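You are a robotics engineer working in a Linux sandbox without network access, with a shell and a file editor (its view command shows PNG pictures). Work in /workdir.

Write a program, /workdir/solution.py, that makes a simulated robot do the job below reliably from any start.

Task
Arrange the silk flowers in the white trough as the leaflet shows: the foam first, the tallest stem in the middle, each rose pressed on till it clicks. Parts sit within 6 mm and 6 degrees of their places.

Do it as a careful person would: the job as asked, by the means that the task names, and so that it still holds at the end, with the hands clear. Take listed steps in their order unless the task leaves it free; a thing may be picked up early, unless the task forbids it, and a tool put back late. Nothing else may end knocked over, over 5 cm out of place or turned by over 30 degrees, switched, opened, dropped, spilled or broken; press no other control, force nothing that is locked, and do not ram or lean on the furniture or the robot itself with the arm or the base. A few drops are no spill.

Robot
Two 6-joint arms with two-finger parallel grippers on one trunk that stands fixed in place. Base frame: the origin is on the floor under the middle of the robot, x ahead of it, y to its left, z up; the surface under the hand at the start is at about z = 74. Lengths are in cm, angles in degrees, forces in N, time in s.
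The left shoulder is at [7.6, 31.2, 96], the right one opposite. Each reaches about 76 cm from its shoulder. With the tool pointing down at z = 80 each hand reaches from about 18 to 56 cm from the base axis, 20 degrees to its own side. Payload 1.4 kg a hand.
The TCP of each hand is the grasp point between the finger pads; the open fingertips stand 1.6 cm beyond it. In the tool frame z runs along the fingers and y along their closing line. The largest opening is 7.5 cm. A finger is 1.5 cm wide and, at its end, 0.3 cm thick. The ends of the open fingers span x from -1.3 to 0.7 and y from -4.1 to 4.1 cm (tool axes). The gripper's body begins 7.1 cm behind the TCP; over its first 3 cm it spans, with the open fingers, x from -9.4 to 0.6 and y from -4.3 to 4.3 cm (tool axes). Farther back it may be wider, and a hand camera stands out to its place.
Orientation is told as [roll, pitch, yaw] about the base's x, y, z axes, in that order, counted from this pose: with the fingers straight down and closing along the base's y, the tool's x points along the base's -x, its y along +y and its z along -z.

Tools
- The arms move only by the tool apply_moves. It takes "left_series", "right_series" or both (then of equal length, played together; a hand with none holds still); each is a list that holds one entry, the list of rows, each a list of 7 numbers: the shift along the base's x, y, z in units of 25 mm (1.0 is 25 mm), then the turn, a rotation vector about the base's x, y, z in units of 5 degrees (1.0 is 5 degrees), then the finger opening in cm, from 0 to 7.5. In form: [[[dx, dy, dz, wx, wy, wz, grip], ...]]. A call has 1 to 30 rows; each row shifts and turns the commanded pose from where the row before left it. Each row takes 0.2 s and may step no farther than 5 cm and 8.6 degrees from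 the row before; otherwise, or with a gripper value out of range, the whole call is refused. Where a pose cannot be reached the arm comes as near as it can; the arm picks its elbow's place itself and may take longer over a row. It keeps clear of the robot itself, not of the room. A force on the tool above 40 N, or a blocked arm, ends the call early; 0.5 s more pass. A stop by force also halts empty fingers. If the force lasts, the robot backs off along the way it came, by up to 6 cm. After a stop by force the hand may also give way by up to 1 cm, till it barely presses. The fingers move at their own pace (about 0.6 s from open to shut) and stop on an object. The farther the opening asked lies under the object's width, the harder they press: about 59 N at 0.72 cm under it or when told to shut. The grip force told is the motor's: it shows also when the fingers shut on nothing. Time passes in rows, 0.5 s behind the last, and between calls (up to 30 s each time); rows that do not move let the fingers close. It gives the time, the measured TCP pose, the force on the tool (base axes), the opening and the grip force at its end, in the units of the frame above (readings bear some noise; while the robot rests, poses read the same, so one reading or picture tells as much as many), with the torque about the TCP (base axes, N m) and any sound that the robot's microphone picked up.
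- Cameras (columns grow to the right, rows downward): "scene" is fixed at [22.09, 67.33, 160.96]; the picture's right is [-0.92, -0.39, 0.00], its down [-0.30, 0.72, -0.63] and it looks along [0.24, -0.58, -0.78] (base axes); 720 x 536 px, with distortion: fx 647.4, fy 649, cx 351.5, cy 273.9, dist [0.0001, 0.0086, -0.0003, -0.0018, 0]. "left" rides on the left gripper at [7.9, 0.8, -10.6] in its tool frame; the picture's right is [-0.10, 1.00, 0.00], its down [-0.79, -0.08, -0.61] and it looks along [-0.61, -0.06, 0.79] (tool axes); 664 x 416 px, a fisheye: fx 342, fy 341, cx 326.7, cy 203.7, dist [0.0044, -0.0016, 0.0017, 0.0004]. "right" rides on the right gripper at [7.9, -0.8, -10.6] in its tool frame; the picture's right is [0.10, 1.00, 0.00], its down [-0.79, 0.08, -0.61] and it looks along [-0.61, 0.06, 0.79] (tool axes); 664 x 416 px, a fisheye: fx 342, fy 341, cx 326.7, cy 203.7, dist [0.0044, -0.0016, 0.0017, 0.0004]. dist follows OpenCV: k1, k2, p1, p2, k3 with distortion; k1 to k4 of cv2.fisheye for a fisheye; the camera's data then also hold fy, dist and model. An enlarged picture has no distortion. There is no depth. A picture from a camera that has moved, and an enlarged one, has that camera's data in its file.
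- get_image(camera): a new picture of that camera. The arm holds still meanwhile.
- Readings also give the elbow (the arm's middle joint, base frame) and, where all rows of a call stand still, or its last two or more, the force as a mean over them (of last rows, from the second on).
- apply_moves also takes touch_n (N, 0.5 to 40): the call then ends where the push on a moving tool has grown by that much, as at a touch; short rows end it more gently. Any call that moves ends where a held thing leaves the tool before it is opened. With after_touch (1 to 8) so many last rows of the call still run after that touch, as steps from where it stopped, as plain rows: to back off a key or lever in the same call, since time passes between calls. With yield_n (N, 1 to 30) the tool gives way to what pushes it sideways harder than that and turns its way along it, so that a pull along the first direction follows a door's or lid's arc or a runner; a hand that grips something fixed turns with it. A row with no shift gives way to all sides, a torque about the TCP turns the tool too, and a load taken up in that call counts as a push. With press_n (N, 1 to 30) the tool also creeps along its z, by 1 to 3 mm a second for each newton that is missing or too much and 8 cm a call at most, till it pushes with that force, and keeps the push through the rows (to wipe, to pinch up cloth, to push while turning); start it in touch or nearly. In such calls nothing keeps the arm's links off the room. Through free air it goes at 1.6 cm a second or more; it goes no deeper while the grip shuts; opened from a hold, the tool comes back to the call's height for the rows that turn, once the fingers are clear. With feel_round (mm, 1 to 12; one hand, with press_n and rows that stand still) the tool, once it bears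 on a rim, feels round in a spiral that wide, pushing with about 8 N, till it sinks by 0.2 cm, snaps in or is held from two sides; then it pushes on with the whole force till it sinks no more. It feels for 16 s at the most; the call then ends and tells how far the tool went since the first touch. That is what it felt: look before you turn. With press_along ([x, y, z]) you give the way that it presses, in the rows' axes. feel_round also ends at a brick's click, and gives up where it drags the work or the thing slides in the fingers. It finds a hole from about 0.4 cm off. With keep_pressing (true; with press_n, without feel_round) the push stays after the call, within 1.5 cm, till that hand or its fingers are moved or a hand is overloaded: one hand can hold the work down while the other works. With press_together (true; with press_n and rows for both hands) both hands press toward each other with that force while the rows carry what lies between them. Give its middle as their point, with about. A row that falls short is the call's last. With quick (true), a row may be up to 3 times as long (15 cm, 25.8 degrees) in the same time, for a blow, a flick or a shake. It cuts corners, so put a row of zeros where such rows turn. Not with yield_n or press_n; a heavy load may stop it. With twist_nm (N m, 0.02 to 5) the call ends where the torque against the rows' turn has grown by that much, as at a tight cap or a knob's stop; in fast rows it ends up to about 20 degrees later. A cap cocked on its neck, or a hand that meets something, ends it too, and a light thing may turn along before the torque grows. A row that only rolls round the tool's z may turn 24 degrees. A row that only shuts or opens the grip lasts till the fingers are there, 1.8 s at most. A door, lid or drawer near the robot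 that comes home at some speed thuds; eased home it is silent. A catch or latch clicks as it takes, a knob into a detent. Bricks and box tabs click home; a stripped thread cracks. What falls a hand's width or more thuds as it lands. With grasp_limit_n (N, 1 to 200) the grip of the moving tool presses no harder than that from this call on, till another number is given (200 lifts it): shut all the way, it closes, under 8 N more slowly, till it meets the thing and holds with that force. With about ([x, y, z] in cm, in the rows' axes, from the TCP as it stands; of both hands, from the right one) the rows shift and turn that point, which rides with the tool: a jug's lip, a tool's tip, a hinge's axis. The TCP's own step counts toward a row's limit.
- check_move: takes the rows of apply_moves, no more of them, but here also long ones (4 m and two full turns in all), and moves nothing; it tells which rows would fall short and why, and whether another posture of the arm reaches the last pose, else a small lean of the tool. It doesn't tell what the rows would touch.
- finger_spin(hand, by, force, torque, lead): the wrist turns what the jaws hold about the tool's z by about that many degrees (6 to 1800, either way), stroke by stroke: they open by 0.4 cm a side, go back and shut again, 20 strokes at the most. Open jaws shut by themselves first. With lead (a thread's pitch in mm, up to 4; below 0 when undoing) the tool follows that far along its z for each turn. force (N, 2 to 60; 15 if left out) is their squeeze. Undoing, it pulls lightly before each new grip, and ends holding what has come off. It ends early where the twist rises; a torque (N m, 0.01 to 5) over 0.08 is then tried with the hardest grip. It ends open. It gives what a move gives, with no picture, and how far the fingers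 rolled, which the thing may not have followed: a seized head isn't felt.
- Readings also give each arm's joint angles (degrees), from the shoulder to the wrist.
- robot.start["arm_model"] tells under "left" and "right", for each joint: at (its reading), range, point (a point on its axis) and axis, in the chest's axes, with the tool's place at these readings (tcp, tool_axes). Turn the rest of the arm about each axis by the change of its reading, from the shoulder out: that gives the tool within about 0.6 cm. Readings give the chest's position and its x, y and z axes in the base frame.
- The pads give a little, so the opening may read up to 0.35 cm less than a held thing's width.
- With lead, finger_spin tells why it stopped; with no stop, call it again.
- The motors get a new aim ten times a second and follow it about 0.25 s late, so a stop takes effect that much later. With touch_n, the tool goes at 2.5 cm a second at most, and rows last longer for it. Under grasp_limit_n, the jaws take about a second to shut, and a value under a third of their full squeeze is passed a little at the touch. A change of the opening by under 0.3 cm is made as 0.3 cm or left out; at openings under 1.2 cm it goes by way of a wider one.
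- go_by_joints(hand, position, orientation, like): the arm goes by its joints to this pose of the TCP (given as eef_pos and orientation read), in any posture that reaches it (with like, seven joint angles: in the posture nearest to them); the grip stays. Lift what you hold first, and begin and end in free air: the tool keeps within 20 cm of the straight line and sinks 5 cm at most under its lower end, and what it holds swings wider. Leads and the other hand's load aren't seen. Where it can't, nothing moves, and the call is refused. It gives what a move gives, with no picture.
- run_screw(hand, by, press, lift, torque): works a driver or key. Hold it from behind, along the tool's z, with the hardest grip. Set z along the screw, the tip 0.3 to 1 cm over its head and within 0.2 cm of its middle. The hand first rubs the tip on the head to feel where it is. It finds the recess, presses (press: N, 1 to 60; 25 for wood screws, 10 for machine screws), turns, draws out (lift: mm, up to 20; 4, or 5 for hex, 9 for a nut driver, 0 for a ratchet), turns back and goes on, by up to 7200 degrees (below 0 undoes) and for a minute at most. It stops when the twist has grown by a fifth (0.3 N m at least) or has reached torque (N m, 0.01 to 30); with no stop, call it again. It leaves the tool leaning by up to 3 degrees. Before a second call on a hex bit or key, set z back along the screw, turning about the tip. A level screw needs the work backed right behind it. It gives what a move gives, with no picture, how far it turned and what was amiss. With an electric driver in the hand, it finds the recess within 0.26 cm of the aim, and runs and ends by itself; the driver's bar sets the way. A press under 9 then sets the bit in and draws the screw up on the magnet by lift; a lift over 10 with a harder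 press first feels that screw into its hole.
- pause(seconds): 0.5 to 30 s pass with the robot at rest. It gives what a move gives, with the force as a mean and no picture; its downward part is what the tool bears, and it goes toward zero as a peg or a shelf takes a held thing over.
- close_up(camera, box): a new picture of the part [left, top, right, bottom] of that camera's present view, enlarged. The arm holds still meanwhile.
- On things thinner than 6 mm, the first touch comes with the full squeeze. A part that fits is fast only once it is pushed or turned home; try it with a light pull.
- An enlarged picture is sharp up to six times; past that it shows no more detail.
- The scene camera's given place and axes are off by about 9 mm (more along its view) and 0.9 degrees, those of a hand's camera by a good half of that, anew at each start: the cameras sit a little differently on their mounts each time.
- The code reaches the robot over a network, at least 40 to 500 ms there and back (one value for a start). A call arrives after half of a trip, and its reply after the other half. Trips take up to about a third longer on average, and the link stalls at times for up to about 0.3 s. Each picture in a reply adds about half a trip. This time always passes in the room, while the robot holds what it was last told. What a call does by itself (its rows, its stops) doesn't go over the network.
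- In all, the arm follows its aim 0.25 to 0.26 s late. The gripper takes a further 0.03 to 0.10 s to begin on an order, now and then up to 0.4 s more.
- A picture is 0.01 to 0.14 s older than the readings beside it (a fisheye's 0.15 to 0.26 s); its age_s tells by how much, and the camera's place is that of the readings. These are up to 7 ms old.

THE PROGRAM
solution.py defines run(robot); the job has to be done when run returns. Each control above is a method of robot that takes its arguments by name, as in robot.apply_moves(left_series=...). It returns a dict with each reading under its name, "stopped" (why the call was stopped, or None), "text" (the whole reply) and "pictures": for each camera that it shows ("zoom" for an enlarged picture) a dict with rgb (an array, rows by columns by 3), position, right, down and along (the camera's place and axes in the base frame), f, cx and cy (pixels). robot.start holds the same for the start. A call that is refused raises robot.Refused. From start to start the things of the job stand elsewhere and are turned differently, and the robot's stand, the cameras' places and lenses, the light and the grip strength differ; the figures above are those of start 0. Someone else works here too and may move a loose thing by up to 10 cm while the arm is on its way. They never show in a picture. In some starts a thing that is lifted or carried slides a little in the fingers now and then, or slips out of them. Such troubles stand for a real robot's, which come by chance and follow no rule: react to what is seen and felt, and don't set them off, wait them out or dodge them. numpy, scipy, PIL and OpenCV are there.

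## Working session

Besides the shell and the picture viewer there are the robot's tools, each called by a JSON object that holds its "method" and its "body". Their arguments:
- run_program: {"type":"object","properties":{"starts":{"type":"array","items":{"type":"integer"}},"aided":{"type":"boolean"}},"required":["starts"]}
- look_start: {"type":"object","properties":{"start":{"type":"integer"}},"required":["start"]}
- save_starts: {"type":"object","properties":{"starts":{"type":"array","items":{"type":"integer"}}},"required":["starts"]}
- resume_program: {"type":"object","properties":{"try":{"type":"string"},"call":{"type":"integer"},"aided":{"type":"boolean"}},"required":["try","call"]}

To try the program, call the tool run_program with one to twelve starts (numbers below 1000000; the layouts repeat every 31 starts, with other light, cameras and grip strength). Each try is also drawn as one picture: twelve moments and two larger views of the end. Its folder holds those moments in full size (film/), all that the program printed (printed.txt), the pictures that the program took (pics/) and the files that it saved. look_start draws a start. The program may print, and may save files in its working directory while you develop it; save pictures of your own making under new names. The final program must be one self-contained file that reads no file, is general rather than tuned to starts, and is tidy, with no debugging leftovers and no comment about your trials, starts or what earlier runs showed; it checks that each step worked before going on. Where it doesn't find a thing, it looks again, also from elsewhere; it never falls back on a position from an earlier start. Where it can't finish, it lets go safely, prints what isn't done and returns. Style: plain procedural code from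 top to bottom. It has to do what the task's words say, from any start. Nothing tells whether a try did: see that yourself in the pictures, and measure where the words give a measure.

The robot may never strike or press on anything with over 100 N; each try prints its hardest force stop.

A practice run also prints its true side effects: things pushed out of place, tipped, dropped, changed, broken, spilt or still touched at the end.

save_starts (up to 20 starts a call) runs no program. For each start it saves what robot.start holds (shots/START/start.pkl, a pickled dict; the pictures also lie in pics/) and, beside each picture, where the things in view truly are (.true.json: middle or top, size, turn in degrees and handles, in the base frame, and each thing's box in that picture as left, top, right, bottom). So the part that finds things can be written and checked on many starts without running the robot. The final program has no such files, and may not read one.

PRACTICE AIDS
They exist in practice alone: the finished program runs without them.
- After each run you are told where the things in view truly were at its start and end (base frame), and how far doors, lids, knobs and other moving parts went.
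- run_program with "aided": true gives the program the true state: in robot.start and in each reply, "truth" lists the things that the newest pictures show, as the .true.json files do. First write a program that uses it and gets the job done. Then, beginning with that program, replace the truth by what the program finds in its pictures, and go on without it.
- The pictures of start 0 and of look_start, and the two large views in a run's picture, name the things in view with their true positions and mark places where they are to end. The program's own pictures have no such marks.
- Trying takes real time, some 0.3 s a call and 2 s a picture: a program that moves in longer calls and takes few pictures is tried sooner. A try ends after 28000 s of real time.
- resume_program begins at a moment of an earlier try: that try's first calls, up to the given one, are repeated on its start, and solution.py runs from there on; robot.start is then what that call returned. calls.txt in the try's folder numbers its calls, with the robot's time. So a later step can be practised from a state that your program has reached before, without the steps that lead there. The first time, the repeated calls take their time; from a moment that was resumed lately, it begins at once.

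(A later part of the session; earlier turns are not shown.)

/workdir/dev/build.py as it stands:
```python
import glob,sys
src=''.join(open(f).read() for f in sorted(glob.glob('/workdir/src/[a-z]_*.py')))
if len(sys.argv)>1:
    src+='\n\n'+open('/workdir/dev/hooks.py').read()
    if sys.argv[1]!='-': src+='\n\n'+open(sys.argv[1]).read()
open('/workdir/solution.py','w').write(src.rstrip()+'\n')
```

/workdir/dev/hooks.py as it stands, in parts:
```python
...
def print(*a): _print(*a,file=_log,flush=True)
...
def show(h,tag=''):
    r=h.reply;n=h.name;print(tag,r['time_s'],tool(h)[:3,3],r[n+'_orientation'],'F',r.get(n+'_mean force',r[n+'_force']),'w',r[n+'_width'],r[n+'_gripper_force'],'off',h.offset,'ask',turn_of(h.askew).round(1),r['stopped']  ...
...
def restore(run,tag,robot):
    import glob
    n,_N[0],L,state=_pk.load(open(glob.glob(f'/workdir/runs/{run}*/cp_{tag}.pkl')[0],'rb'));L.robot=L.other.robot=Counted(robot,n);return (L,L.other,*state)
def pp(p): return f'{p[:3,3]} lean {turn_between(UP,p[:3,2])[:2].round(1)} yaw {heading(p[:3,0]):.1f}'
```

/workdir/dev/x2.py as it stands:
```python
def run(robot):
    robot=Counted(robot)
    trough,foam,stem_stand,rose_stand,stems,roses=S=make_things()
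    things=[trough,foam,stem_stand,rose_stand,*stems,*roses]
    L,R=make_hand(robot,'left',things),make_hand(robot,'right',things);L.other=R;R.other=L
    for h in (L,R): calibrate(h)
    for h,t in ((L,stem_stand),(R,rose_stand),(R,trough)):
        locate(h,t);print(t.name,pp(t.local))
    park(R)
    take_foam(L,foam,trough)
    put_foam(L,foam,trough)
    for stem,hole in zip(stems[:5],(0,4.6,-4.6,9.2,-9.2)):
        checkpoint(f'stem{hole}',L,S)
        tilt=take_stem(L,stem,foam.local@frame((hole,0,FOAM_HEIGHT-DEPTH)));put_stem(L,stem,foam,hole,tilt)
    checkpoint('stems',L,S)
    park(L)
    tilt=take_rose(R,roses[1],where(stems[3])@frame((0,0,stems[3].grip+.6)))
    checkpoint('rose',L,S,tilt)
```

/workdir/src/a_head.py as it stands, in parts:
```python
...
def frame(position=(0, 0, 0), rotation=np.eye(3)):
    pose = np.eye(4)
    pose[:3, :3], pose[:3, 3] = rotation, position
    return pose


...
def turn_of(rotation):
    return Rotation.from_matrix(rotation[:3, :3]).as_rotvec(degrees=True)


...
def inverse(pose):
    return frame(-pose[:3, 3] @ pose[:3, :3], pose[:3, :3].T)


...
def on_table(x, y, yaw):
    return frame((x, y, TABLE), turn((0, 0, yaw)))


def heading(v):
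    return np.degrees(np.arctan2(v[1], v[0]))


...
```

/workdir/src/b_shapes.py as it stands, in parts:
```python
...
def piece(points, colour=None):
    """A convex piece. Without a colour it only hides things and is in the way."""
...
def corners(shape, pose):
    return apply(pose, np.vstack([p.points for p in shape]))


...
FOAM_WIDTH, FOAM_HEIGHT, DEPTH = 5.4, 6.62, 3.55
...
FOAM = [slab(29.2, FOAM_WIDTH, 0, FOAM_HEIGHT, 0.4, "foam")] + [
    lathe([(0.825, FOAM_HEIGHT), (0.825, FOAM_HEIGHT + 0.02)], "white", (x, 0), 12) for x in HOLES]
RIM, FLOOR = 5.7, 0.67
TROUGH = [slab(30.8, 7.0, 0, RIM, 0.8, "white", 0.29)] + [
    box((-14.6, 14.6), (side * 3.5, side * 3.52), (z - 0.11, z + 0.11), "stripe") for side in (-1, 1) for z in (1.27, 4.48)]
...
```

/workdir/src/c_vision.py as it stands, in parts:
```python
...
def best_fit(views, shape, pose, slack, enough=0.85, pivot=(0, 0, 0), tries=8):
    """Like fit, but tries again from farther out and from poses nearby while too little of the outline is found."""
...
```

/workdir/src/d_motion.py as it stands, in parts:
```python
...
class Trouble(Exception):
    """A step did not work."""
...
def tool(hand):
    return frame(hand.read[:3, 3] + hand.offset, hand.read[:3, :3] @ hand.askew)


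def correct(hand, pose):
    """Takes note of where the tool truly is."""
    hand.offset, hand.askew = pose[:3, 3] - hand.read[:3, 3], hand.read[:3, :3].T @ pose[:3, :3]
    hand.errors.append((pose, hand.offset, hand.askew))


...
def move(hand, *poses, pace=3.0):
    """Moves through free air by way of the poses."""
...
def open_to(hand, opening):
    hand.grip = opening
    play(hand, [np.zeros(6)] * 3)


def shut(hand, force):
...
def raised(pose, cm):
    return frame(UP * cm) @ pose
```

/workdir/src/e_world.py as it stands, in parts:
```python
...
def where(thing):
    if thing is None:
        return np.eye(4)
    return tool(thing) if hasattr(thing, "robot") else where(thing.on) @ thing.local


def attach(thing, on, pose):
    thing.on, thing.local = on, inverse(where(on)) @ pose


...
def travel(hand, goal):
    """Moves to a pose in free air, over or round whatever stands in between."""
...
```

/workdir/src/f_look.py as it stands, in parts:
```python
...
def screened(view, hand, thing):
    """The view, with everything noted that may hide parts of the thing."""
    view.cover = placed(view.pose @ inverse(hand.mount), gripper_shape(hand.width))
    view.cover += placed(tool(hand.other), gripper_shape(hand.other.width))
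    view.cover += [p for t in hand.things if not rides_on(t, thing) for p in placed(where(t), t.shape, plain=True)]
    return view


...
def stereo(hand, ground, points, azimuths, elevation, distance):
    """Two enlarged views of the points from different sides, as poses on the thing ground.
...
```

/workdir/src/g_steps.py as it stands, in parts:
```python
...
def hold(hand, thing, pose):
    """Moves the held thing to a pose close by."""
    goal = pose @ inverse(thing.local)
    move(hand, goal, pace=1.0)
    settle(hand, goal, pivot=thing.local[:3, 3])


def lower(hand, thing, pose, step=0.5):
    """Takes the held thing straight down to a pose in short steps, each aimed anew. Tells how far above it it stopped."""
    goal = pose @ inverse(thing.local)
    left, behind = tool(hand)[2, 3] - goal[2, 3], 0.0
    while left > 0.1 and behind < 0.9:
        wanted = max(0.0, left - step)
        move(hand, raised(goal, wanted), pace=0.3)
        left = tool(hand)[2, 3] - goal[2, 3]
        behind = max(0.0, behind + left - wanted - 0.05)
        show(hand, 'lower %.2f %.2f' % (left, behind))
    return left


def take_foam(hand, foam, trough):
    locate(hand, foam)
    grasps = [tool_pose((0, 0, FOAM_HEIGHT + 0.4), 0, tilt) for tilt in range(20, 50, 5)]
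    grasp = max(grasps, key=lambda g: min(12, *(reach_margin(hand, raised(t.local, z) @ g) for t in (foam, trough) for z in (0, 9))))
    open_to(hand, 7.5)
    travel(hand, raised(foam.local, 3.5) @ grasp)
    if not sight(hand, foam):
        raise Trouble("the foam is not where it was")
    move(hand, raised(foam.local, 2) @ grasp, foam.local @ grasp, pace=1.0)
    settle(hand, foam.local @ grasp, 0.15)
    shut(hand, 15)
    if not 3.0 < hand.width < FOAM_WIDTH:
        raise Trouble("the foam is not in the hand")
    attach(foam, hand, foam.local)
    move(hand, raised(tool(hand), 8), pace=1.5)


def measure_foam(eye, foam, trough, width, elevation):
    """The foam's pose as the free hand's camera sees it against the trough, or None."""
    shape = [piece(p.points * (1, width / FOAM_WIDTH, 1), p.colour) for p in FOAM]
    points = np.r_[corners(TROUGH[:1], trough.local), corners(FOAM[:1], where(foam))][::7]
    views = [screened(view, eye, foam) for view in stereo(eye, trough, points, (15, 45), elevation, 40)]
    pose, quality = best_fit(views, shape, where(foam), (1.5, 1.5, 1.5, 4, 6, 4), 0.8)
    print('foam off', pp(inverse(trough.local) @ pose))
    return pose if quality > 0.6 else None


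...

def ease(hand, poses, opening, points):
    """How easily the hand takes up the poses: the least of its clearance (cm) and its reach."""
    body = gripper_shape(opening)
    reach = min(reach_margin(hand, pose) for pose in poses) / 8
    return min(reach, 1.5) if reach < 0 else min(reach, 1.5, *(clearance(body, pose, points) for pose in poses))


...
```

```bash
cd /workdir; cat runs/017_start10/log.txt | cut -c1-200 | tail -75
```

```text
   fit [1] 4 dark q 0.97 [ 35.6   30.15 103.66] moved [ 0.54  0.21 -0.35] [ 0.   0.  -0.2] 0.0s
   fit [2] 4 dark q 1.00 [ 35.84 -30.21 103.98] moved [ 0.03 -0.14 -0.03] [-0.   0.   0.2] 0.0s
   fit [3] 27 wood q 0.94 [50.49 36.46 73.21] moved [ 0.54  0.49 -0.79] [-2.4 -0.5 -3.8] 0.1s
stem stand [51.4  36.63 74.  ] lean [0. 0.] yaw -93.8
   fit [4] 21 wood q 0.11 [ 50.41 -28.76  74.16] moved [-0.24  0.41  0.16] [0.  0.2 0.1] 0.1s
   fit [4] 21 wood q 0.97 [ 50.91 -28.37  74.62] moved [-0.46 -0.17  0.59] [ 0.9 -4.6 -1.7] 0.0s
rose stand [ 50.27 -27.45  74.  ] lean [0. 0.] yaw -115.8
   fit [5] 5 white q 0.76 [49.47  5.55 74.02] moved [-1.55  0.47  0.02] [0.3 0.7 2.8] 0.1s
   fit [5] 5 white q 0.76 [49.47  5.55 74.02] moved [-0.1   0.14 -0.29] [-0.7 -0.2 -0.6] 0.1s
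trough [49.35  5.3  74.  ] lean [0. 0.] yaw -87.2
   fit [6] 8 foam q 0.69 [36.82 -0.24 74.05] moved [ 1.24 -0.18  0.05] [ 0.3 -0.3 -0.2] 0.1s
   fit [6] 8 foam q 0.99 [36.83  4.33 74.  ] moved [-0.34 -0.41  0.43] [ 2.2 -1.9 -1.5] 0.0s
   fit [7] 8 foam q 0.97 [36.58  4.31 74.02] moved [ 0.16 -0.23  0.02] [-1.5 -1.3  0.2] 0.0s
   fit [8] 5 white q 0.99 [49.11  6.72 74.54] moved [-1.43 -0.17  0.54] [-0.2  1.3 -0.3] 0.1s
   fit [9] 5 white q 0.96 [49.41  4.83 74.08] moved [ 0.55 -0.06  0.08] [-0.2 -1.   1. ] 0.1s
   fit [8, 9] 8 foam q 0.93 [49.17  6.21 81.44] moved [-0.91 -0.38 -0.22] [ 0.1 -0.   1. ] 0.1s
foam off [-0.87 -0.29  7.44] lean [ 0.7 -0.2] yaw 2.2
   fit [10] 5 white q 0.96 [49.46  5.33 73.98] moved [ 0.02 -0.02 -0.02] [ 0.  -0.2 -0. ] 0.1s
   fit [11] 5 white q 1.00 [49.51  5.29 74.01] moved [0.04 0.01 0.01] [ 0.   0.  -0.4] 0.1s
   fit [10, 11] 8 foam q 0.96 [49.55  5.42 80.4 ] moved [-0.02  0.03 -0.06] [-0.   0.2  0. ] 0.1s
foam off [-0.01  0.07  6.4 ] lean [0.1 0.2] yaw 0.0
lower 2.00 0.26 67.3 [49.49  5.46 87.32] [-1.9, -24.8, -89.1] F [1.2, -0.2, 1.2] w 3.66 10.4 off [-0.43  0.85 -0.01] ask [-2.2 -0.7 -0.2]  
lower 1.47 0.18 68.6 [49.54  5.44 86.79] [-1.8, -24.8, -89.2] F [0.9, -0.8, 0.6] w 3.66 10.8 off [-0.43  0.85 -0.01] ask [-2.2 -0.7 -0.2]  
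lower 1.09 0.25 69.8 [49.55  5.41 86.41] [-1.6, -24.5, -89.4] F [-4.9, 2.5, -1.0] w 3.66 11.1 off [-0.43  0.85 -0.01] ask [-2.2 -0.7 -0.2]  
lower 0.68 0.29 71.1 [49.57  5.4  86.  ] [-1.5, -24.6, -89.3] F [1.3, -0.3, -0.2] w 3.66 11.5 off [-0.43  0.85 -0.01] ask [-2.2 -0.7 -0.2]  
lower 0.38 0.44 72.4 [49.58  5.33 85.7 ] [-1.3, -24.9, -89.4] F [0.8, -0.9, 0.1] w 3.66 10.6 off [-0.43  0.85 -0.01] ask [-2.2 -0.7 -0.2]  
lower 0.26 0.65 73.7 [49.63  5.29 85.58] [-1.6, -24.7, -89.3] F [-0.3, -0.3, 0.7] w 3.66 11.1 off [-0.43  0.85 -0.01] ask [-2.2 -0.7 -0.2]  
lower -0.01 0.59 75.0 [49.62  5.26 85.31] [-1.6, -24.9, -89.3] F [1.5, -0.7, 0.4] w 3.66 10.8 off [-0.43  0.85 -0.01] ask [-2.2 -0.7 -0.2]  
   fit [12] 5 white q 1.00 [49.46  5.5  74.02] moved [-0.08 -0.01  0.02] [-0.  0.  0.] 0.1s
   fit [13] 5 white q 0.96 [49.54  5.41 74.11] moved [0.07 0.07 0.11] [0.1 0.1 0. ] 0.1s
   fit [12, 13] 8 foam q 0.97 [49.65  5.6  78.27] moved [-0.42  0.06  0.1 ] [0.3 3.6 0.3] 0.1s
foam off [-0.15  0.17  4.27] lean [0.5 3.2] yaw 0.3
lower 2.90 0.15 81.6 [49.55  5.11 84.69] [-1.5, -25.2, -89.5] F [-3.0, -0.5, 0.7] w 3.66 10.6 off [-0.43  0.85 -0.01] ask [-2.2 -0.7 -0.2]  
lower 2.50 0.50 83.0 [49.6   5.1  84.29] [-1.5, -25.5, -89.4] F [0.6, -2.8, 2.5] w 3.66 10.8 off [-0.43  0.85 -0.01] ask [-2.2 -0.7 -0.2]  
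lower 2.42 1.17 84.5 [49.63  5.14 84.21] [-1.6, -25.3, -89.4] F [-1.1, -0.7, 3.1] w 3.7 11.4 off [-0.43  0.85 -0.01] ask [-2.2 -0.7 -0.2]  
   fit [14] 13 white q 0.96 [49.41  5.86 73.62] moved [-0.42 -0.06 -0.38] [-0.1 -0.2  0. ] 0.1s
   fit [15] 13 white q 0.97 [49.58  5.39 73.83] moved [ 0.14  0.1  -0.17] [ 0.2 -0.1  0.2] 0.1s
   fit [14, 15] 8 foam q 0.94 [49.66  5.96 77.  ] moved [-0.38  0.22  2.33] [0.2 9.  0.7] 0.1s
foam off [-0.38  0.22  3.  ] lean [0.2 9. ] yaw 0.7
== checkpoint stem0 call 61 t 91.9
   fit [16] 27 wood q 0.95 [51.35 36.69 74.05] moved [-0.06 -0.05  0.05] [0.1 0.  0. ] 0.0s
plan tall stem [ 1.68 -1.3  35.  ]
   fit [17] 3 stem q 0.98 [55.7  28.71 75.41] moved [0.15 0.34 0.11] [ 1.2  0.2 -0. ] 0.0s
[7.65 4.84 1.41] lean [1.2 0.2] yaw 0.0
shut 113.5 [55.35 28.71 91.81] [0.3, -33.9, -1.4] F [0.84, 0.2, 0.14] w 1.26 58.5 off [ 0.03 -0.02  0.22] ask [-0.  -2.4 -0. ]  
   fit [18] 13 foam q 0.09 [51.5   5.88 74.98] moved [0.16 1.83 0.31] [ 0.1 -0.8 -0.1] 0.3s
   fit [19] 13 foam q 0.97 [50.04  4.95 77.12] moved [1.02 0.33 2.45] [ 1.   7.3 -1.5] 0.1s
   fit [20] 13 foam q 0.99 [49.43  1.95 74.81] moved [-0.06 -0.16  0.14] [-0.7  0.2 -0. ] 0.1s
   fit [21] 13 foam q 0.45 [50.35  1.19 74.67] moved [0.72 0.66 0.  ] [-1.1  1.1 -2.8] 0.2s
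   fit [22] 13 foam q 0.64 [50.53  0.75 74.57] moved [ 1.16  0.84 -0.1 ] [ 0.1  2.3 -1.8] 0.1s
   fit [22] 13 foam q 0.73 [48.37  6.67 77.96] moved [-0.33 -0.16 -0.08] [-2.4  1.8  1.5] 0.0s
   fit [23] 13 foam q 0.67 [49.12  5.73 74.48] moved [-0.49 -0.03 -0.19] [-1.8  0.4  0.3] 0.3s
```

View /workdir/runs/017_start10/film.png

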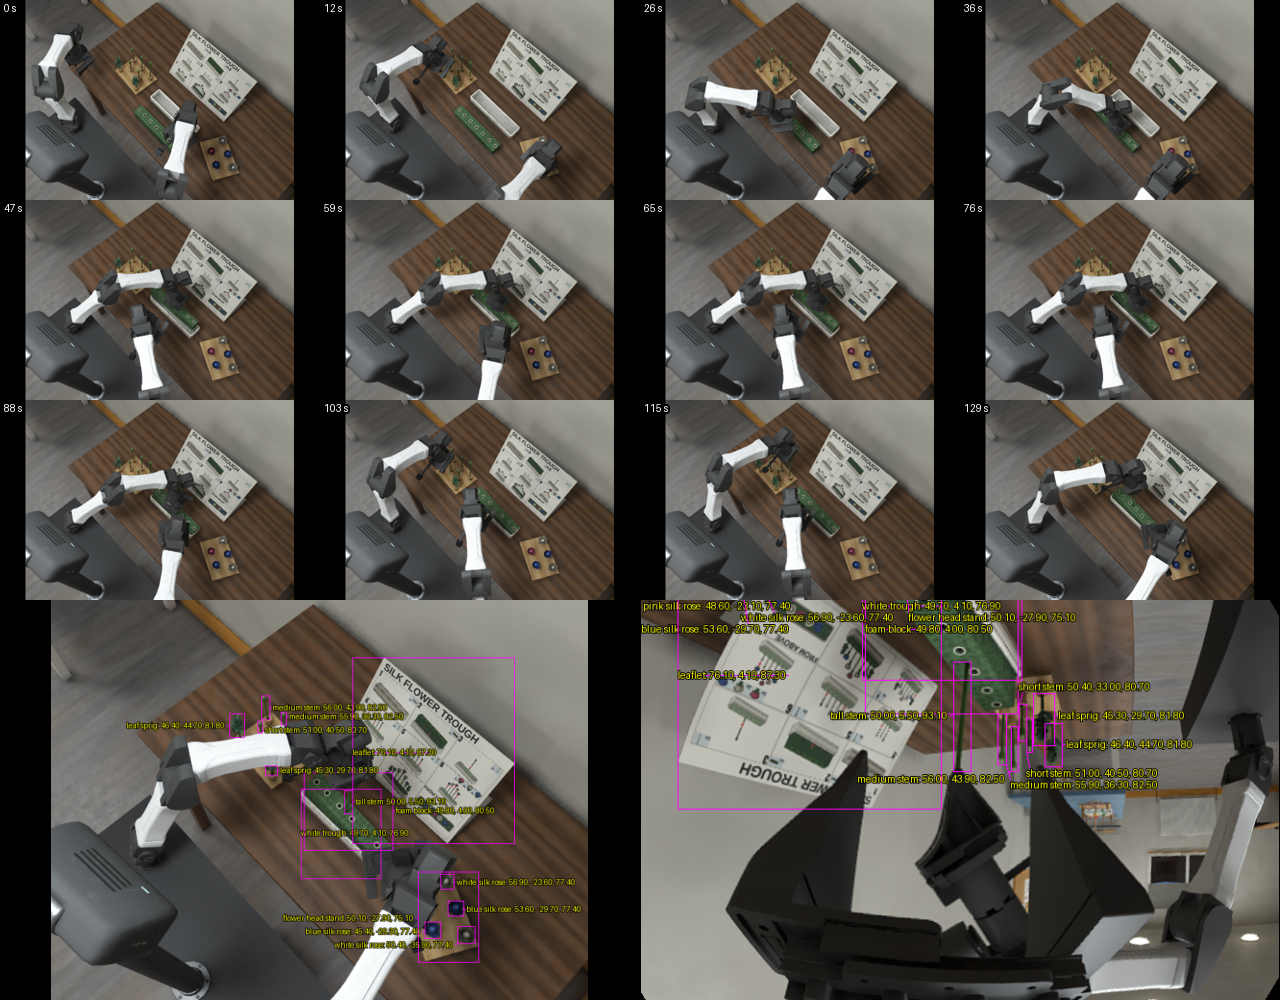

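```bash
cd /workdir; cat > dev/x4.py <<'E'
def run(robot):
    L,R,S=restore('016','aligned',robot)
    trough,foam,stem_stand,rose_stand,stems,roses=S
    for dx,dy in ((0,.7),(0,-.4),(.2,0),(-.2,0),(0,.25)):
        print('=== test',dx,dy)
        hold(L,foam,trough.local@frame((dx,dy,RIM+.5)))
        goal=trough.local@frame((dx,dy,RIM-1.0))@inverse(foam.local)
        for k in range(4):
            move(L,raised(goal,max(0,tool(L)[2,3]-goal[2,3]-.5)),pace=.3);print(pp(inverse(trough.local)@where(foam)),L.reply['left_force'])
        pose=measure_foam(R,foam,trough,L.width,35)
        move(L,raised(tool(L),2.2))
        attach(foam,L,measure_foam(R,foam,trough,L.width,35))
E
python3 dev/build.py dev/x4.py
```

```text
(no output)
```

{"method": "resume_program", "body": {"try": "016_start10", "call": 46}}

```text
start 10: the program ran to its end; ended at 181 s after 91 calls; force stops 0; side effects: sf foam is still touched; picture: runs/018_start10/film.png
truly, at the start (base frame, cm): white trough middle [49.7, 4.1, 76.9], turned -90.0 degrees; foam block middle [36.7, 4.1, 77.3], turned -90.0 degrees; short stem middle [51.0, 40.5, 80.7], turned -94.0 degrees; medium stem middle [56.0, 43.9, 82.5], turned -94.0 degrees; tall stem middle [55.4, 28.8, 84.3], turned -94.0 degrees; medium stem middle [55.9, 36.3, 82.5], turned -94.0 degrees; short stem middle [50.5, 33.0, 80.7], turned -94.0 degrees; leaf sprig middle [46.4, 44.7, 81.8], turned -94.0 degrees; leaf sprig middle [45.4, 29.7, 81.8], turned -94.0 degrees; blue silk rose middle [45.4, -29.3, 77.4], turned -118.0 degrees; white silk rose middle [50.4, -35.9, 77.4], turned -118.0 degrees; pink silk rose middle [48.6, -23.1, 77.4], turned -118.0 degrees; white silk rose middle [56.9, -23.6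, 77.4], turned -118.0 degrees; blue silk rose middle [53.6, -29.7, 77.4], turned -118.0 degrees; flower head stand middle [50.1, -27.9, 75.1], turned -118.0 degrees; stem stand middle [51.2, 36.7, 76.1], turned -94.0 degrees
truly, at the end (base frame, cm): white trough middle [49.7, 4.1, 76.9], turned -90.0 degrees; foam block middle [50.2, 3.9, 84.6], turned -90.0 degrees; short stem middle [51.0, 40.5, 80.7], turned -94.0 degrees; medium stem middle [56.0, 43.9, 82.5], turned -94.0 degrees; tall stem middle [55.4, 28.8, 84.3], turned -94.0 degrees; medium stem middle [55.9, 36.3, 82.5], turned -94.0 degrees; short stem middle [50.5, 33.0, 80.7], turned -94.0 degrees; leaf sprig middle [46.4, 44.7, 81.8], turned -94.0 degrees; leaf sprig middle [45.4, 29.7, 81.8], turned -94.0 degrees; blue silk rose middle [45.4, -29.3, 77.4], turned -118.0 degrees; white silk rose middle [50.4, -35.9, 77.4], turned -118.0 degrees; pink silk rose middle [48.6, -23.1, 77.4], turned -118.0 degrees; white silk rose middle [56.9, -23.6, 77.4], turned -118.0 degrees; blue silk rose middle [53.6, -29.7, 77.4], turned -118.0 degrees; leaflet middle [76.1, 4.1, 87.3], turned -90.0 degrees; flower head stand middle [50.1, -27.9, 75.1], turned -118.0 degrees
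```

```bash
cd /workdir; cat $(ls -d runs/* | tail -1)/log.txt | grep -v '   fit' | cut -c1-200
```

```text
=== test 0 0.7
[-0.05  0.74  5.82] lean [-0.2  0.2] yaw -0.2 [0.7, -0.5, 0.1]
[0.06 0.55 4.92] lean [-0.3  0.3] yaw -0.0 [-4.5, 2.6, -1.5]
[-0.09  0.75  4.7 ] lean [-0. -0.] yaw 0.3 [0.8, -0.9, -0.1]
[-0.11  0.64  4.52] lean [-0.1 -0. ] yaw 0.3 [2.0, -1.0, -0.3]
foam off [-0.01  0.54  4.47] lean [-0.1  0. ] yaw 0.1
foam off [-0.01  0.53  6.38] lean [-0.1  0.1] yaw 0.0
=== test 0 -0.4
[-0.03 -0.34  5.71] lean [-0.1  0. ] yaw -0.0 [-1.3, -0.3, -0.7]
[-0.03 -0.39  5.18] lean [-0.1  0. ] yaw -0.1 [0.5, -0.3, -0.2]
[ 0.05 -0.56  4.56] lean [-0.1  0.2] yaw -0.2 [-4.2, 2.9, -1.2]
[-0.03 -0.35  4.8 ] lean [0. 0.] yaw -0.1 [-1.3, 0.3, -1.3]
foam off [ 0.02 -0.31  4.85] lean [ 0.4 -0.1] yaw -0.1
foam off [ 0.05 -0.31  6.62] lean [-0.3  0. ] yaw -0.2
=== test 0.2 0
[ 0.19 -0.05  5.76] lean [0.  0.2] yaw -0.0 [-1.3, 0.0, -1.4]
[0.2  0.07 5.24] lean [0.1 0.2] yaw 0.0 [-1.3, 1.5, -0.3]
[0.   0.12 4.63] lean [0.2 0. ] yaw -0.1 [0.4, 0.4, 0.1]
[0.12 0.   4.67] lean [-0.2  0.2] yaw -0.0 [-2.4, 0.4, -1.5]
foam off [0.22 0.1  4.67] lean [ 0.1 -2.3] yaw 0.0
foam off [0.19 0.06 6.35] lean [-0.1 -2.1] yaw 0.1
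=== test -0.2 0
[-0.17  0.09  5.94] lean [ 0.3 -0.1] yaw -0.0 [1.3, -0.5, -0.5]
[-0.21 -0.09  5.34] lean [-0.1 -0.1] yaw -0.0 [1.3, -0.4, 0.4]
[-0.31 -0.01  4.96] lean [-0.1 -0.1] yaw 0.1 [5.9, -3.1, 0.3]
[-0.09 -0.04  4.83] lean [-0.1 -0.2] yaw 0.0 [-0.4, 0.9, 1.2]
foam off [-0.02 -0.17  4.77] lean [-0.4 -0.3] yaw -0.1
foam off [-0.01 -0.23  6.51] lean [-0.4 -0.2] yaw -0.1
=== test 0 0.25
[-0.07  0.18  5.43] lean [-0.1  0.2] yaw 0.2 [0.0, -0.6, -1.3]
[-0.03  0.2   4.89] lean [0. 0.] yaw 0.2 [1.7, -0.7, -0.3]
[-0.05  0.22  4.84] lean [ 0.  -0.1] yaw -0.2 [-0.3, -1.1, -0.7]
[-0.03  0.3   4.93] lean [ 0.1 -0.1] yaw -0.2 [-2.6, 1.6, -0.7]
foam off [0.08 0.23 4.97] lean [ 0.1 -0.1] yaw -0.4
foam off [0.18 0.51 7.16] lean [ 0.8 -0.2] yaw -0.3
```

```bash
cd /workdir; cat > dev/x4.py <<'E'
def run(robot):
    L,R,S=restore('016','aligned',robot)
    trough,foam,stem_stand,rose_stand,stems,roses=S
    shut(L,35);show(L)
    attach(foam,L,measure_foam(R,foam,trough,L.width,35))
    for dx,dy in ((.35,0),(-.35,0),(0,0)):
        print('=== test',dx,dy)
        hold(L,foam,trough.local@frame((dx,dy,RIM+.5)))
        goal=trough.local@frame((dx,dy,RIM-1.5))@inverse(foam.local)
        for k in range(5):
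            move(L,raised(goal,max(0,tool(L)[2,3]-goal[2,3]-.5)),pace=.3);print(pp(inverse(trough.local)@where(foam)),L.reply['left_force'])
        pose=measure_foam(R,foam,trough,L.width,35)
        if dx:
            move(L,raised(tool(L),2.7))
            attach(foam,L,measure_foam(R,foam,trough,L.width,35))
    shut(L,200);show(L)
    lower(L,foam,raised(trough.local,FLOOR),.8)
    measure_foam(R,foam,trough,L.width,35)
    open_to(L,7);move(L,raised(tool(L),6));attach(foam, trough, raised(trough.local, FLOOR))
    measure_foam(R,foam,trough,5.4,45)
E
python3 dev/build.py dev/x4.py
```

```text
(no output)
```

{"method": "resume_program", "body": {"try": "016_start10", "call": 46}}

```text
start 10: the program ran to its end; ended at 163 s after 73 calls; force stops 0; side effects: none; picture: runs/019_start10/film.png
truly, at the start (base frame, cm): white trough middle [49.7, 4.1, 76.9], turned -90.0 degrees; foam block middle [36.7, 4.1, 77.3], turned -90.0 degrees; short stem middle [51.0, 40.5, 80.7], turned -94.0 degrees; medium stem middle [56.0, 43.9, 82.5], turned -94.0 degrees; tall stem middle [55.4, 28.8, 84.3], turned -94.0 degrees; medium stem middle [55.9, 36.3, 82.5], turned -94.0 degrees; short stem middle [50.5, 33.0, 80.7], turned -94.0 degrees; leaf sprig middle [46.4, 44.7, 81.8], turned -94.0 degrees; leaf sprig middle [45.4, 29.7, 81.8], turned -94.0 degrees; blue silk rose middle [45.4, -29.3, 77.4], turned -118.0 degrees; white silk rose middle [50.4, -35.9, 77.4], turned -118.0 degrees; pink silk rose middle [48.6, -23.1, 77.4], turned -118.0 degrees; white silk rose middle [56.9, -23.6, 77.4], turned -118.0 degrees; blue silk rose middle [53.6, -29.7, 77.4], turned -118.0 degrees; flower head stand middle [50.1, -27.9, 75.1],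 turned -118.0 degrees; stem stand middle [51.2, 36.7, 76.1], turned -94.0 degrees
truly, at the end (base frame, cm): white trough middle [49.7, 4.1, 76.9], turned -90.0 degrees; foam block middle [49.8, 4.0, 78.0], turned -90.0 degrees; short stem middle [51.0, 40.5, 80.7], turned -94.0 degrees; medium stem middle [56.0, 43.9, 82.5], turned -94.0 degrees; tall stem middle [55.4, 28.8, 84.3], turned -94.0 degrees; medium stem middle [55.9, 36.3, 82.5], turned -94.0 degrees; short stem middle [50.5, 33.0, 80.7], turned -94.0 degrees; leaf sprig middle [46.4, 44.7, 81.8], turned -94.0 degrees; leaf sprig middle [45.4, 29.7, 81.8], turned -94.0 degrees; blue silk rose middle [45.4, -29.3, 77.4], turned -118.0 degrees; white silk rose middle [50.4, -35.9, 77.4], turned -118.0 degrees; pink silk rose middle [48.6, -23.1, 77.4], turned -118.0 degrees; white silk rose middle [56.9, -23.6, 77.4], turned -118.0 degrees; blue silk rose middle [53.6, -29.7, 77.4], turned -118.0 degrees; leaflet middle [76.1, 4.1, 87.3], turned -90.0 degrees; flower head stand middle [50.1, -27.9, 75.1], turned -118.0 degrees
```

```bash
cd /workdir; cat $(ls -d runs/* | tail -1)/log.txt | grep -v '   fit' | cut -c1-200
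```

```text
 74.5 [49.47  5.23 87.43] [-2.0, -24.9, -89.0] F [0.29, 0.11, -0.65] w 3.11 32.5 off [-0.3   0.97 -0.  ] ask [-2.2 -0.6 -0.8]  
foam off [ 0.04 -0.03  6.49] lean [ 0.4 -0.1] yaw 0.3
=== test 0.35 0
[ 0.27 -0.19  5.55] lean [-0.4  0.4] yaw 0.1 [1.7, -1.3, 0.5]
[ 0.3  -0.09  5.19] lean [-0.2 -0.2] yaw -0.0 [1.9, 0.3, 2.2]
[ 0.31 -0.07  5.15] lean [-0.1 -0.3] yaw 0.1 [0.9, 2.0, 3.4]
[ 0.31 -0.03  5.09] lean [ 0.1 -0.3] yaw -0.3 [-2.2, 2.6, 2.6]
[ 0.3  -0.03  5.07] lean [-0.1 -0.2] yaw -0.1 [-3.0, 4.1, 3.6]
foam off [ 0.29 -0.01  5.1 ] lean [-0.1 -1. ] yaw -0.2
foam off [0.77 0.32 6.25] lean [-0.  -0.8] yaw 0.0
=== test -0.35 0
[-0.39 -0.07  5.74] lean [-0.  0.] yaw 0.0 [-2.4, 1.4, 0.1]
[-0.29  0.21  5.6 ] lean [ 0.4 -0.3] yaw 0.0 [-3.3, 1.3, -0.9]
[-0.19  0.07  5.13] lean [ 0.4 -0.3] yaw -0.1 [-4.3, 2.4, -1.2]
[-0.2  -0.05  4.82] lean [-0.1 -0.3] yaw -0.0 [0.6, 0.6, -0.1]
[-0.2  -0.09  4.09] lean [-0.3 -0.2] yaw -0.1 [1.4, -1.7, -0.8]
foam off [-0.09 -0.28  4.07] lean [-0.  -0.3] yaw -0.6
foam off [-0.15 -0.42  6.23] lean [-0.7 -0. ] yaw -0.6
=== test 0 0
[-0.03 -0.06  5.63] lean [-0.   0.1] yaw -0.0 [1.6, -0.4, -0.1]
[ 0.   -0.07  4.8 ] lean [-0.2  0.2] yaw -0.0 [-2.1, 1.2, -1.3]
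[-0.12  0.08  4.36] lean [-0.   0.1] yaw 0.2 [-6.0, 3.2, -0.7]
[ 0.22 -0.03  4.22] lean [ 0.1 -0.1] yaw 0.2 [7.8, -2.6, 0.1]
[-0.02 -0.05  4.02] lean [-0.1 -0. ] yaw 0.0 [0.4, 0.7, -0.5]
foam off [ 0.01 -0.06  4.05] lean [-0.2 -0.1] yaw 0.1
 143.2 [49.62  5.3  85.07] [-2.2, -24.2, -89.1] F [-0.76, 0.69, -0.72] w 2.89 56.2 off [-0.3   0.97 -0.  ] ask [-2.2 -0.6 -0.8]  
lower 2.85 0.19 144.7 [49.66  5.31 84.51] [-2.0, -24.3, -89.1] F [0.0, -0.3, -0.4] w 2.89 56.7 off [-0.3   0.97 -0.  ] ask [-2.2 -0.6 -0.8]  
lower 2.05 0.14 146.2 [49.65  5.24 83.71] [-2.0, -24.3, -89.2] F [-0.2, 0.0, -0.8] w 2.89 56.5 off [-0.3   0.97 -0.  ] ask [-2.2 -0.6 -0.8]  
lower 1.25 0.09 147.7 [49.49  5.34 82.91] [-2.1, -24.3, -89.1] F [-0.7, 0.5, -0.8] w 2.89 56.7 off [-0.3   0.97 -0.  ] ask [-2.2 -0.6 -0.8]  
lower 0.40 0.00 149.1 [49.6   5.16 82.06] [-2.4, -24.1, -89.1] F [1.8, -0.5, -0.2] w 2.89 56.3 off [-0.3   0.97 -0.  ] ask [-2.2 -0.6 -0.8]  
lower -0.10 0.00 150.4 [49.68  5.3  81.56] [-2.3, -24.2, -89.0] F [0.7, 0.0, 0.2] w 2.89 56.1 off [-0.3   0.97 -0.  ] ask [-2.2 -0.6 -0.8]  
foam off [0.07 0.16 0.57] lean [ 0.8 -0.1] yaw 0.1
foam off [0.07 0.21 0.46] lean [0.1 0.6] yaw 0.6
```

```bash
cd /workdir; python3 - <<'E'
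s=open('src/g_steps.py').read()
a=s.index('def measure_foam(');b=s.index('def ease')
s=s[:a]+'''def measure_foam(eye, foam, trough, width, elevation=35):
    """The foam's pose on the trough, as the free hand's camera sees it."""
    shape = [piece(p.points * (1, width / FOAM_WIDTH, 1), p.colour) for p in FOAM]
    points = np.r_[corners(TROUGH[:1], trough.local), corners(FOAM[:1], where(foam))][::7]
    views = [screened(view, eye, foam) for view in stereo(eye, trough, points, (15, 45), elevation, 40)]
    pose, quality = best_fit(views, shape, where(foam), (1.5, 1.5, 1.5, 4, 6, 4), 0.8)
    print('foam off', pp(inverse(trough.local) @ pose))
    if quality < 0.6:
        raise Trouble("the foam is not seen at the trough")
    return inverse(trough.local) @ pose


def put_foam(hand, foam, trough):
    eye = hand.other
    travel(hand, raised(trough.local, RIM + 1.5) @ inverse(foam.local))
    correct(hand, trough.local @ measure_foam(eye, foam, trough, hand.width) @ inverse(foam.local))
    aim = 0.0
    for _ in range(10):
        hold(hand, foam, trough.local @ frame((aim, 0, RIM + 0.7)))
        off = measure_foam(eye, foam, trough, hand.width)
        attach(foam, hand, trough.local @ off)
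        if abs(off[0, 3] - aim) > 0.15 or abs(off[1, 3]) > 0.4 or np.linalg.norm(turn_of(off)) > 1.5:
            continue
        lower(hand, foam, trough.local @ frame((aim, 0, RIM - 2)))
        off = measure_foam(eye, foam, trough, hand.width)
        attach(foam, hand, trough.local @ off)
        if off[2, 3] + 14.6 * abs(off[2, 0]) < RIM - 1.2:
            break
        aim = np.clip(aim - 0.15 * np.sign(off[2, 0]), -0.3, 0.3)
        move(hand, raised(tool(hand), RIM + 1.5 - off[2, 3]), pace=1.0)
    else:
        raise Trouble("the foam does not go into the trough")
    lower(hand, foam, raised(trough.local, FLOOR), 0.8)
    open_to(hand, 7.0)
    attach(foam, trough, raised(trough.local, FLOOR))
    move(hand, raised(tool(hand), 6))
    off = measure_foam(eye, foam, trough, FOAM_WIDTH, 45)
    pose = trough.local @ off
    attach(foam, None, raised(on_table(*pose[:2, 3], heading(pose[:3, 0])), FLOOR))
    foam.doubt = trough.doubt
    attach(trough, foam, trough.local)


'''+s[b:]
s=s.replace("shut(hand, 15)","shut(hand, 30)").replace("if not 3.0 < hand.width < FOAM_WIDTH","if not 2.5 < hand.width < FOAM_WIDTH")
s=s.replace("        show(hand, 'lower %.2f %.2f' % (left, behind))\n    return left","    show(hand, 'lower %.2f %.2f' % (left, behind))\n    return left").replace("behind < 0.9","behind < 1.2")
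open('src/g_steps.py','w').write(s)
E
python3 dev/build.py dev/x2.py
```

```text
(no output)
```

{"method": "run_program", "body": {"starts": [10]}}

```text
start 10: the program ran to its end; ended at 469 s after 298 calls; force stops 0; side effects: sf head0 is still touched; picture: runs/020_start10/film.png
truly, at the start (base frame, cm): white trough middle [49.7, 4.1, 76.9], turned -90.0 degrees; foam block middle [36.7, 4.1, 77.3], turned -90.0 degrees; short stem middle [51.0, 40.5, 80.7], turned -94.0 degrees; medium stem middle [56.0, 43.9, 82.5], turned -94.0 degrees; tall stem middle [55.4, 28.8, 84.3], turned -94.0 degrees; medium stem middle [55.9, 36.3, 82.5], turned -94.0 degrees; short stem middle [50.5, 33.0, 80.7], turned -94.0 degrees; leaf sprig middle [46.4, 44.7, 81.8], turned -94.0 degrees; leaf sprig middle [45.4, 29.7, 81.8], turned -94.0 degrees; blue silk rose middle [45.4, -29.3, 77.4], turned -118.0 degrees; white silk rose middle [50.4, -35.9, 77.4], turned -118.0 degrees; pink silk rose middle [48.6, -23.1, 77.4], turned -118.0 degrees; white silk rose middle [56.9, -23.6, 77.4], turned -118.0 degrees; blue silk rose middle [53.6, -29.7, 77.4], turned -118.0 degrees; flower head stand middle [50.1, -27.9, 75.1], turned -118.0 degrees; stem stand middle [51.2, 36.7, 76.1], turned -94.0 degrees
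truly, at the end (base frame, cm): white trough middle [49.7, 4.1, 76.9], turned -90.0 degrees; foam block middle [49.7, 4.0, 78.0], turned -90.0 degrees; short stem middle [49.7, 13.3, 83.1], turned -78.0 degrees; medium stem middle [49.7, 8.6, 84.9], turned -144.0 degrees; tall stem middle [49.6, 4.2, 86.7], turned -122.0 degrees; medium stem middle [49.7, -0.6, 84.9], turned -165.0 degrees; short stem middle [49.7, -5.2, 83.1], turned -43.0 degrees; leaf sprig middle [46.4, 44.7, 81.8], turned -94.0 degrees; leaf sprig middle [45.3, 29.7, 81.8], turned -94.0 degrees; blue silk rose middle [44.8, -29.3, 81.8], turned -118.0 degrees; white silk rose middle [50.3, -35.9, 77.4], turned -118.0 degrees; pink silk rose middle [48.6, -23.1, 77.4], turned -118.0 degrees; white silk rose middle [56.9, -23.6, 77.4], turned -118.0 degrees; blue silk rose middle [53.6, -29.7, 77.4], turned -118.0 degrees; flower head stand middle [50.0, -27.9, 75.1], turned -118.0 degrees; stem stand middle [51.2, 36.7, 76.1], turned -94.0 degrees
```

```bash
cd /workdir; cat $(ls -d runs/* | tail -1)/log.txt | grep -v 'q 0.9\|q 1.0' | cut -c1-180
```

```text
stem stand [51.38 36.6  74.  ] lean [0. 0.] yaw -93.8
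   fit [4] 21 wood q 0.08 [ 50.49 -28.76  74.09] moved [-0.24  0.49  0.09] [ 1.3  0.7 -1.3] 0.1s
rose stand [ 50.23 -27.4   74.  ] lean [0. 0.] yaw -115.6
   fit [5] 5 white q 0.77 [49.44  5.51 74.02] moved [-1.51  0.44  0.02] [0.2 0.5 2.7] 0.1s
   fit [5] 5 white q 0.77 [49.44  5.52 74.02] moved [-0.08  0.08 -0.36] [-0.7  0.1 -1.3] 0.0s
trough [49.37  5.31 74.  ] lean [0. 0.] yaw -87.3
   fit [6] 8 foam q 0.69 [36.8  -0.23 74.08] moved [ 1.23 -0.2   0.08] [ 0.2 -0.3 -0.2] 0.1s
   fit [8, 9] 8 foam q 0.79 [49.25  6.33 81.34] moved [-1.14 -0.31 -0.21] [-0.7  0.7  2. ] 1.1s
foam off [-0.73 -0.29  7.34] lean [-0.2  0.5] yaw 3.3
foam off [-0.4   0.21  6.38] lean [ 0.6 -0.4] yaw -1.7
foam off [-0.08  0.14  6.28] lean [-0.  -0.2] yaw 0.1
lower 0.02 0.26 84.2 [49.36  5.03 85.02] [-2.1, -24.5, -89.4] F [0.0, 0.7, -0.4] w 3.15 26.8 off [-0.52  0.73  0.06] ask [-2.4 -0.2 -2.6]  
foam off [0.07 0.14 3.7 ] lean [0.5 0.1] yaw 0.0
lower -0.07 0.08 95.4 [49.37  5.03 81.86] [-2.4, -24.6, -89.2] F [-0.9, -0.1, 0.4] w 3.15 26.5 off [-0.52  0.73  0.06] ask [-2.4 -0.2 -2.6]  
foam off [0.09 0.14 0.46] lean [0.1 0.6] yaw 0.5
== checkpoint stem0 call 69 t 103.2
plan tall stem [ 1.8 -1.3 35. ]
[7.69 4.83 1.35] lean [0.8 0.2] yaw -0.0
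shut 122.2 [55.56 28.64 91.75] [0.2, -33.8, -1.7] F [-0.6, 0.54, 0.19] w 1.26 58.1 off [ 0.01 -0.05  0.23] ask [-0.  -2.4 -0. ]  
stem off [-0.59  1.26  2.95] [-0.85 -2.22  0.  ]
stem off [-0.03 -0.01  0.54] [-0.06  0.31  0.  ]
lower -0.01 0.47 162.2 [49.68  5.3  94.28] [-0.4, -35.9, -29.0] F [-0.8, 0.0, -0.8] w 1.26 58.3 off [-0.02  0.82  0.1 ] ask [-0.4  0.3  0.2]  
in foam [-0.01 -0.01  3.01] lean [ 0.1 -0.1] yaw -33.2
== checkpoint stem4.6 call 113 t 169.8
plan medium stem [-0.13  7.23 30.  ]
   fit [27] 3 stem q 0.74 [55.91 36.4  75.55] moved [-0.08  0.05  0.25] [1.1 0.3 0. ] 0.4s
[-0.08  4.55  1.55] lean [1.1 0.3] yaw 0.0
shut 189.8 [55.65 36.34 88.26] [0.2, -28.5, 7.2] F [-0.48, -0.26, 0.11] w 1.26 58.4 off [-0.01  0.04  0.2 ] ask [-0.1 -2.5 -0.1]  
stem off [0.27 0.29 3.22] [-0.93  0.5   0.  ]
stem off [-0.1  -0.05  0.5 ] [-0.17  0.1   0.  ]
lower -0.01 0.29 229.0 [49.68  0.53 90.59] [-1.7, -31.3, -62.7] F [0.3, -0.8, 0.6] w 1.26 58.1 off [-0.09  0.21 -0.16] ask [-1.5  1.2  0.9]  
in foam [4.64 0.06 3.  ] lean [ 0.2 -0.1] yaw -76.2
== checkpoint stem-4.6 call 156 t 236.5
plan medium stem [ 1.44 25.35 55.  ]
[-7.36  3.79  0.98] lean [ 0.2 -0.1] yaw 0.0
shut 260.3 [55.66 43.71 87.87] [-0.7, -52.9, 25.7] F [1.61, -0.18, -0.13] w 1.26 59.1 off [ 0.   -0.04  0.19] ask [-0.1 -2.5  0. ]  
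stem off [ 0.9  -0.25  3.52] [ 1.97  4.36 -0.  ]
stem off [ 0.04 -0.21  0.52] [ 0.05 -0.22  0.  ]
lower 0.03 0.34 295.4 [49.52  9.71 90.81] [-0.5, -51.0, -24.3] F [0.4, -0.5, 0.8] w 1.26 58.5 off [-0.25  0.56  0.42] ask [-0.2 -4.4  0. ]  
in foam [-4.64  0.07  3.04] lean [0.3 0.3] yaw -54.7
== checkpoint stem9.2 call 199 t 303.0
plan short stem [  0.14 -46.22  55.  ]
[ 3.78 -1.13  1.44] lean [-1.6 -1.1] yaw 0.0
shut 325.9 [50.19 33.2  84.57] [-3.2, -51.8, -43.8] F [0.59, 0.34, -0.05] w 1.26 58.2 off [ 0.01 -0.04  0.22] ask [-0.1 -2.5  0.1]  
stem off [-8.07 14.37 18.91] [ 1.56  0.6  -0.  ]
stem off [0.3  0.09 0.41] [ 0.32 -0.18  0.  ]
stem off [-0.03  0.03  0.64] [-0.56  0.11  0.  ]
lower 0.08 0.02 381.8 [49.59 -4.21 87.1 ] [0.9, -50.4, 3.3] F [-0.1, -0.3, -0.1] w 1.26 57.7 off [-0.05  0.49  0.02] ask [ 0.2 -4.5 -0.5]  
in foam [9.14 0.08 3.03] lean [0.9 1.1] yaw 45.9
== checkpoint stem-9.2 call 253 t 389.5
plan short stem [  1.05 -36.98  35.  ]
   fit [53] 3 stem q 0.75 [50.79 40.25 75.49] moved [ 0.2  -0.31  0.19] [-1.3  0.3 -0. ] 0.3s
[-3.55 -0.81  1.49] lean [-1.3  0.3] yaw -0.0
shut 407.6 [51.09 40.24 84.59] [-0.3, -31.7, -36.7] F [-1.32, -0.53, 0.69] w 1.26 58.3 off [ 0.02 -0.    0.24] ask [-0.1 -2.5  0.1]  
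stem off [0.07 0.04 2.77] [ 0.59  0.46 -0.  ]
lower -0.11 0.18 437.2 [49.51 14.35 86.89] [0.6, -30.1, -20.9] F [-1.9, 1.5, 0.2] w 1.26 57.6 off [-0.35  0.87  0.14] ask [ 0.2 -5.1 -0.2]  
   fit [56, 57] 3 stem q 0.81 [49.42 14.32 77.7 ] moved [-0.04  0.01 -0.04] [ 0.2 -0.6 -0. ] 0.8s
in foam [-9.24 -0.    3.03] lean [ 0.2 -0.5] yaw 11.6
== checkpoint stems call 286 t 444.6
plan blue rose [ 1.5  1.4 40. ]
shut 466.7 [ 45.61 -29.15  77.9 ] [-4.5, -41.8, 3.7] F [-0.2, 0.18, 1.37] w 3.66 58.2 off [ 0.1   0.07 -0.64] ask [-2.9  1.9  1.6]  
== checkpoint rose call 298 t 468.8
```

```bash
cd /workdir; sed -n 208,226p runs/020_start10/calls.txt | cut -c1-420; grep -n -A12 'stem9.2' runs/020_start10/log.txt | cut -c1-160
```

```text
208 319.5 s apply_moves
209 320.6 s apply_moves
210 321.7 s apply_moves
211 322.7 s apply_moves
212 324.4 s apply_moves
213 325.9 s apply_moves
214 327.8 s apply_moves
215 332.9 s apply_moves
216 333.8 s apply_moves
217 337.4 s apply_moves
218 337.6 s close_up
219 340.5 s apply_moves
220 340.7 s close_up
221 347.0 s apply_moves
222 348.1 s apply_moves
223 349.2 s apply_moves
224 351.6 s apply_moves
225 351.8 s close_up
226 355.5 s apply_moves
93:== checkpoint stem9.2 call 199 t 303.0
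94-   fit [42] 18 wood q 0.96 [51.33 36.68 73.96] moved [-0.04 -0.05 -0.04] [-0.1  0.   0.1] 0.0s
95-plan short stem [  0.14 -46.22  55.  ]
96-   fit [43] 3 stem q 0.94 [49.99 32.96 75.44] moved [ 0.03 -0.63  0.14] [-1.6 -1.1 -0. ] 0.0s
97-[ 3.78 -1.13  1.44] lean [-1.6 -1.1] yaw 0.0
98-shut 325.9 [50.19 33.2  84.57] [-3.2, -51.8, -43.8] F [0.59, 0.34, -0.05] w 1.26 58.2 off [ 0.01 -0.04  0.22] ask [-0.1 -2.5  0.1]  
99-   fit [44] 22 foam q 1.00 [49.28  6.23 74.77] moved [-1.04 -0.27  0.1 ] [-0.2  0.7  0.5] 0.0s
100-   fit [45] 22 foam q 0.99 [49.65  5.49 74.98] moved [-0.27  0.08  0.31] [-0.1  0.2  0.4] 0.1s
101-   fit [44, 45] 3 stem q 0.98 [ 41.68  10.32 100.2 ] moved [ 0.09 -0.04 -0.19] [-0.5 -0.6 -0. ] 0.1s
102-stem off [-8.07 14.37 18.91] [ 1.56  0.6  -0.  ]
103-   fit [46] 22 foam q 1.00 [49.26  4.68 74.4 ] moved [ 0.46 -0.33 -0.27] [-0.2 -0.5  0.6] 0.1s
104-   fit [47] 22 foam q 0.99 [49.42  4.98 74.8 ] moved [ 0.02 -0.17  0.13] [-0.5  0.  -0.2] 0.1s
105-   fit [46, 47] 3 stem q 0.99 [50.03 -4.1  81.7 ] moved [ 0.18  0.15 -0.17] [-0.4 -0.1 -0. ] 0.1s
```

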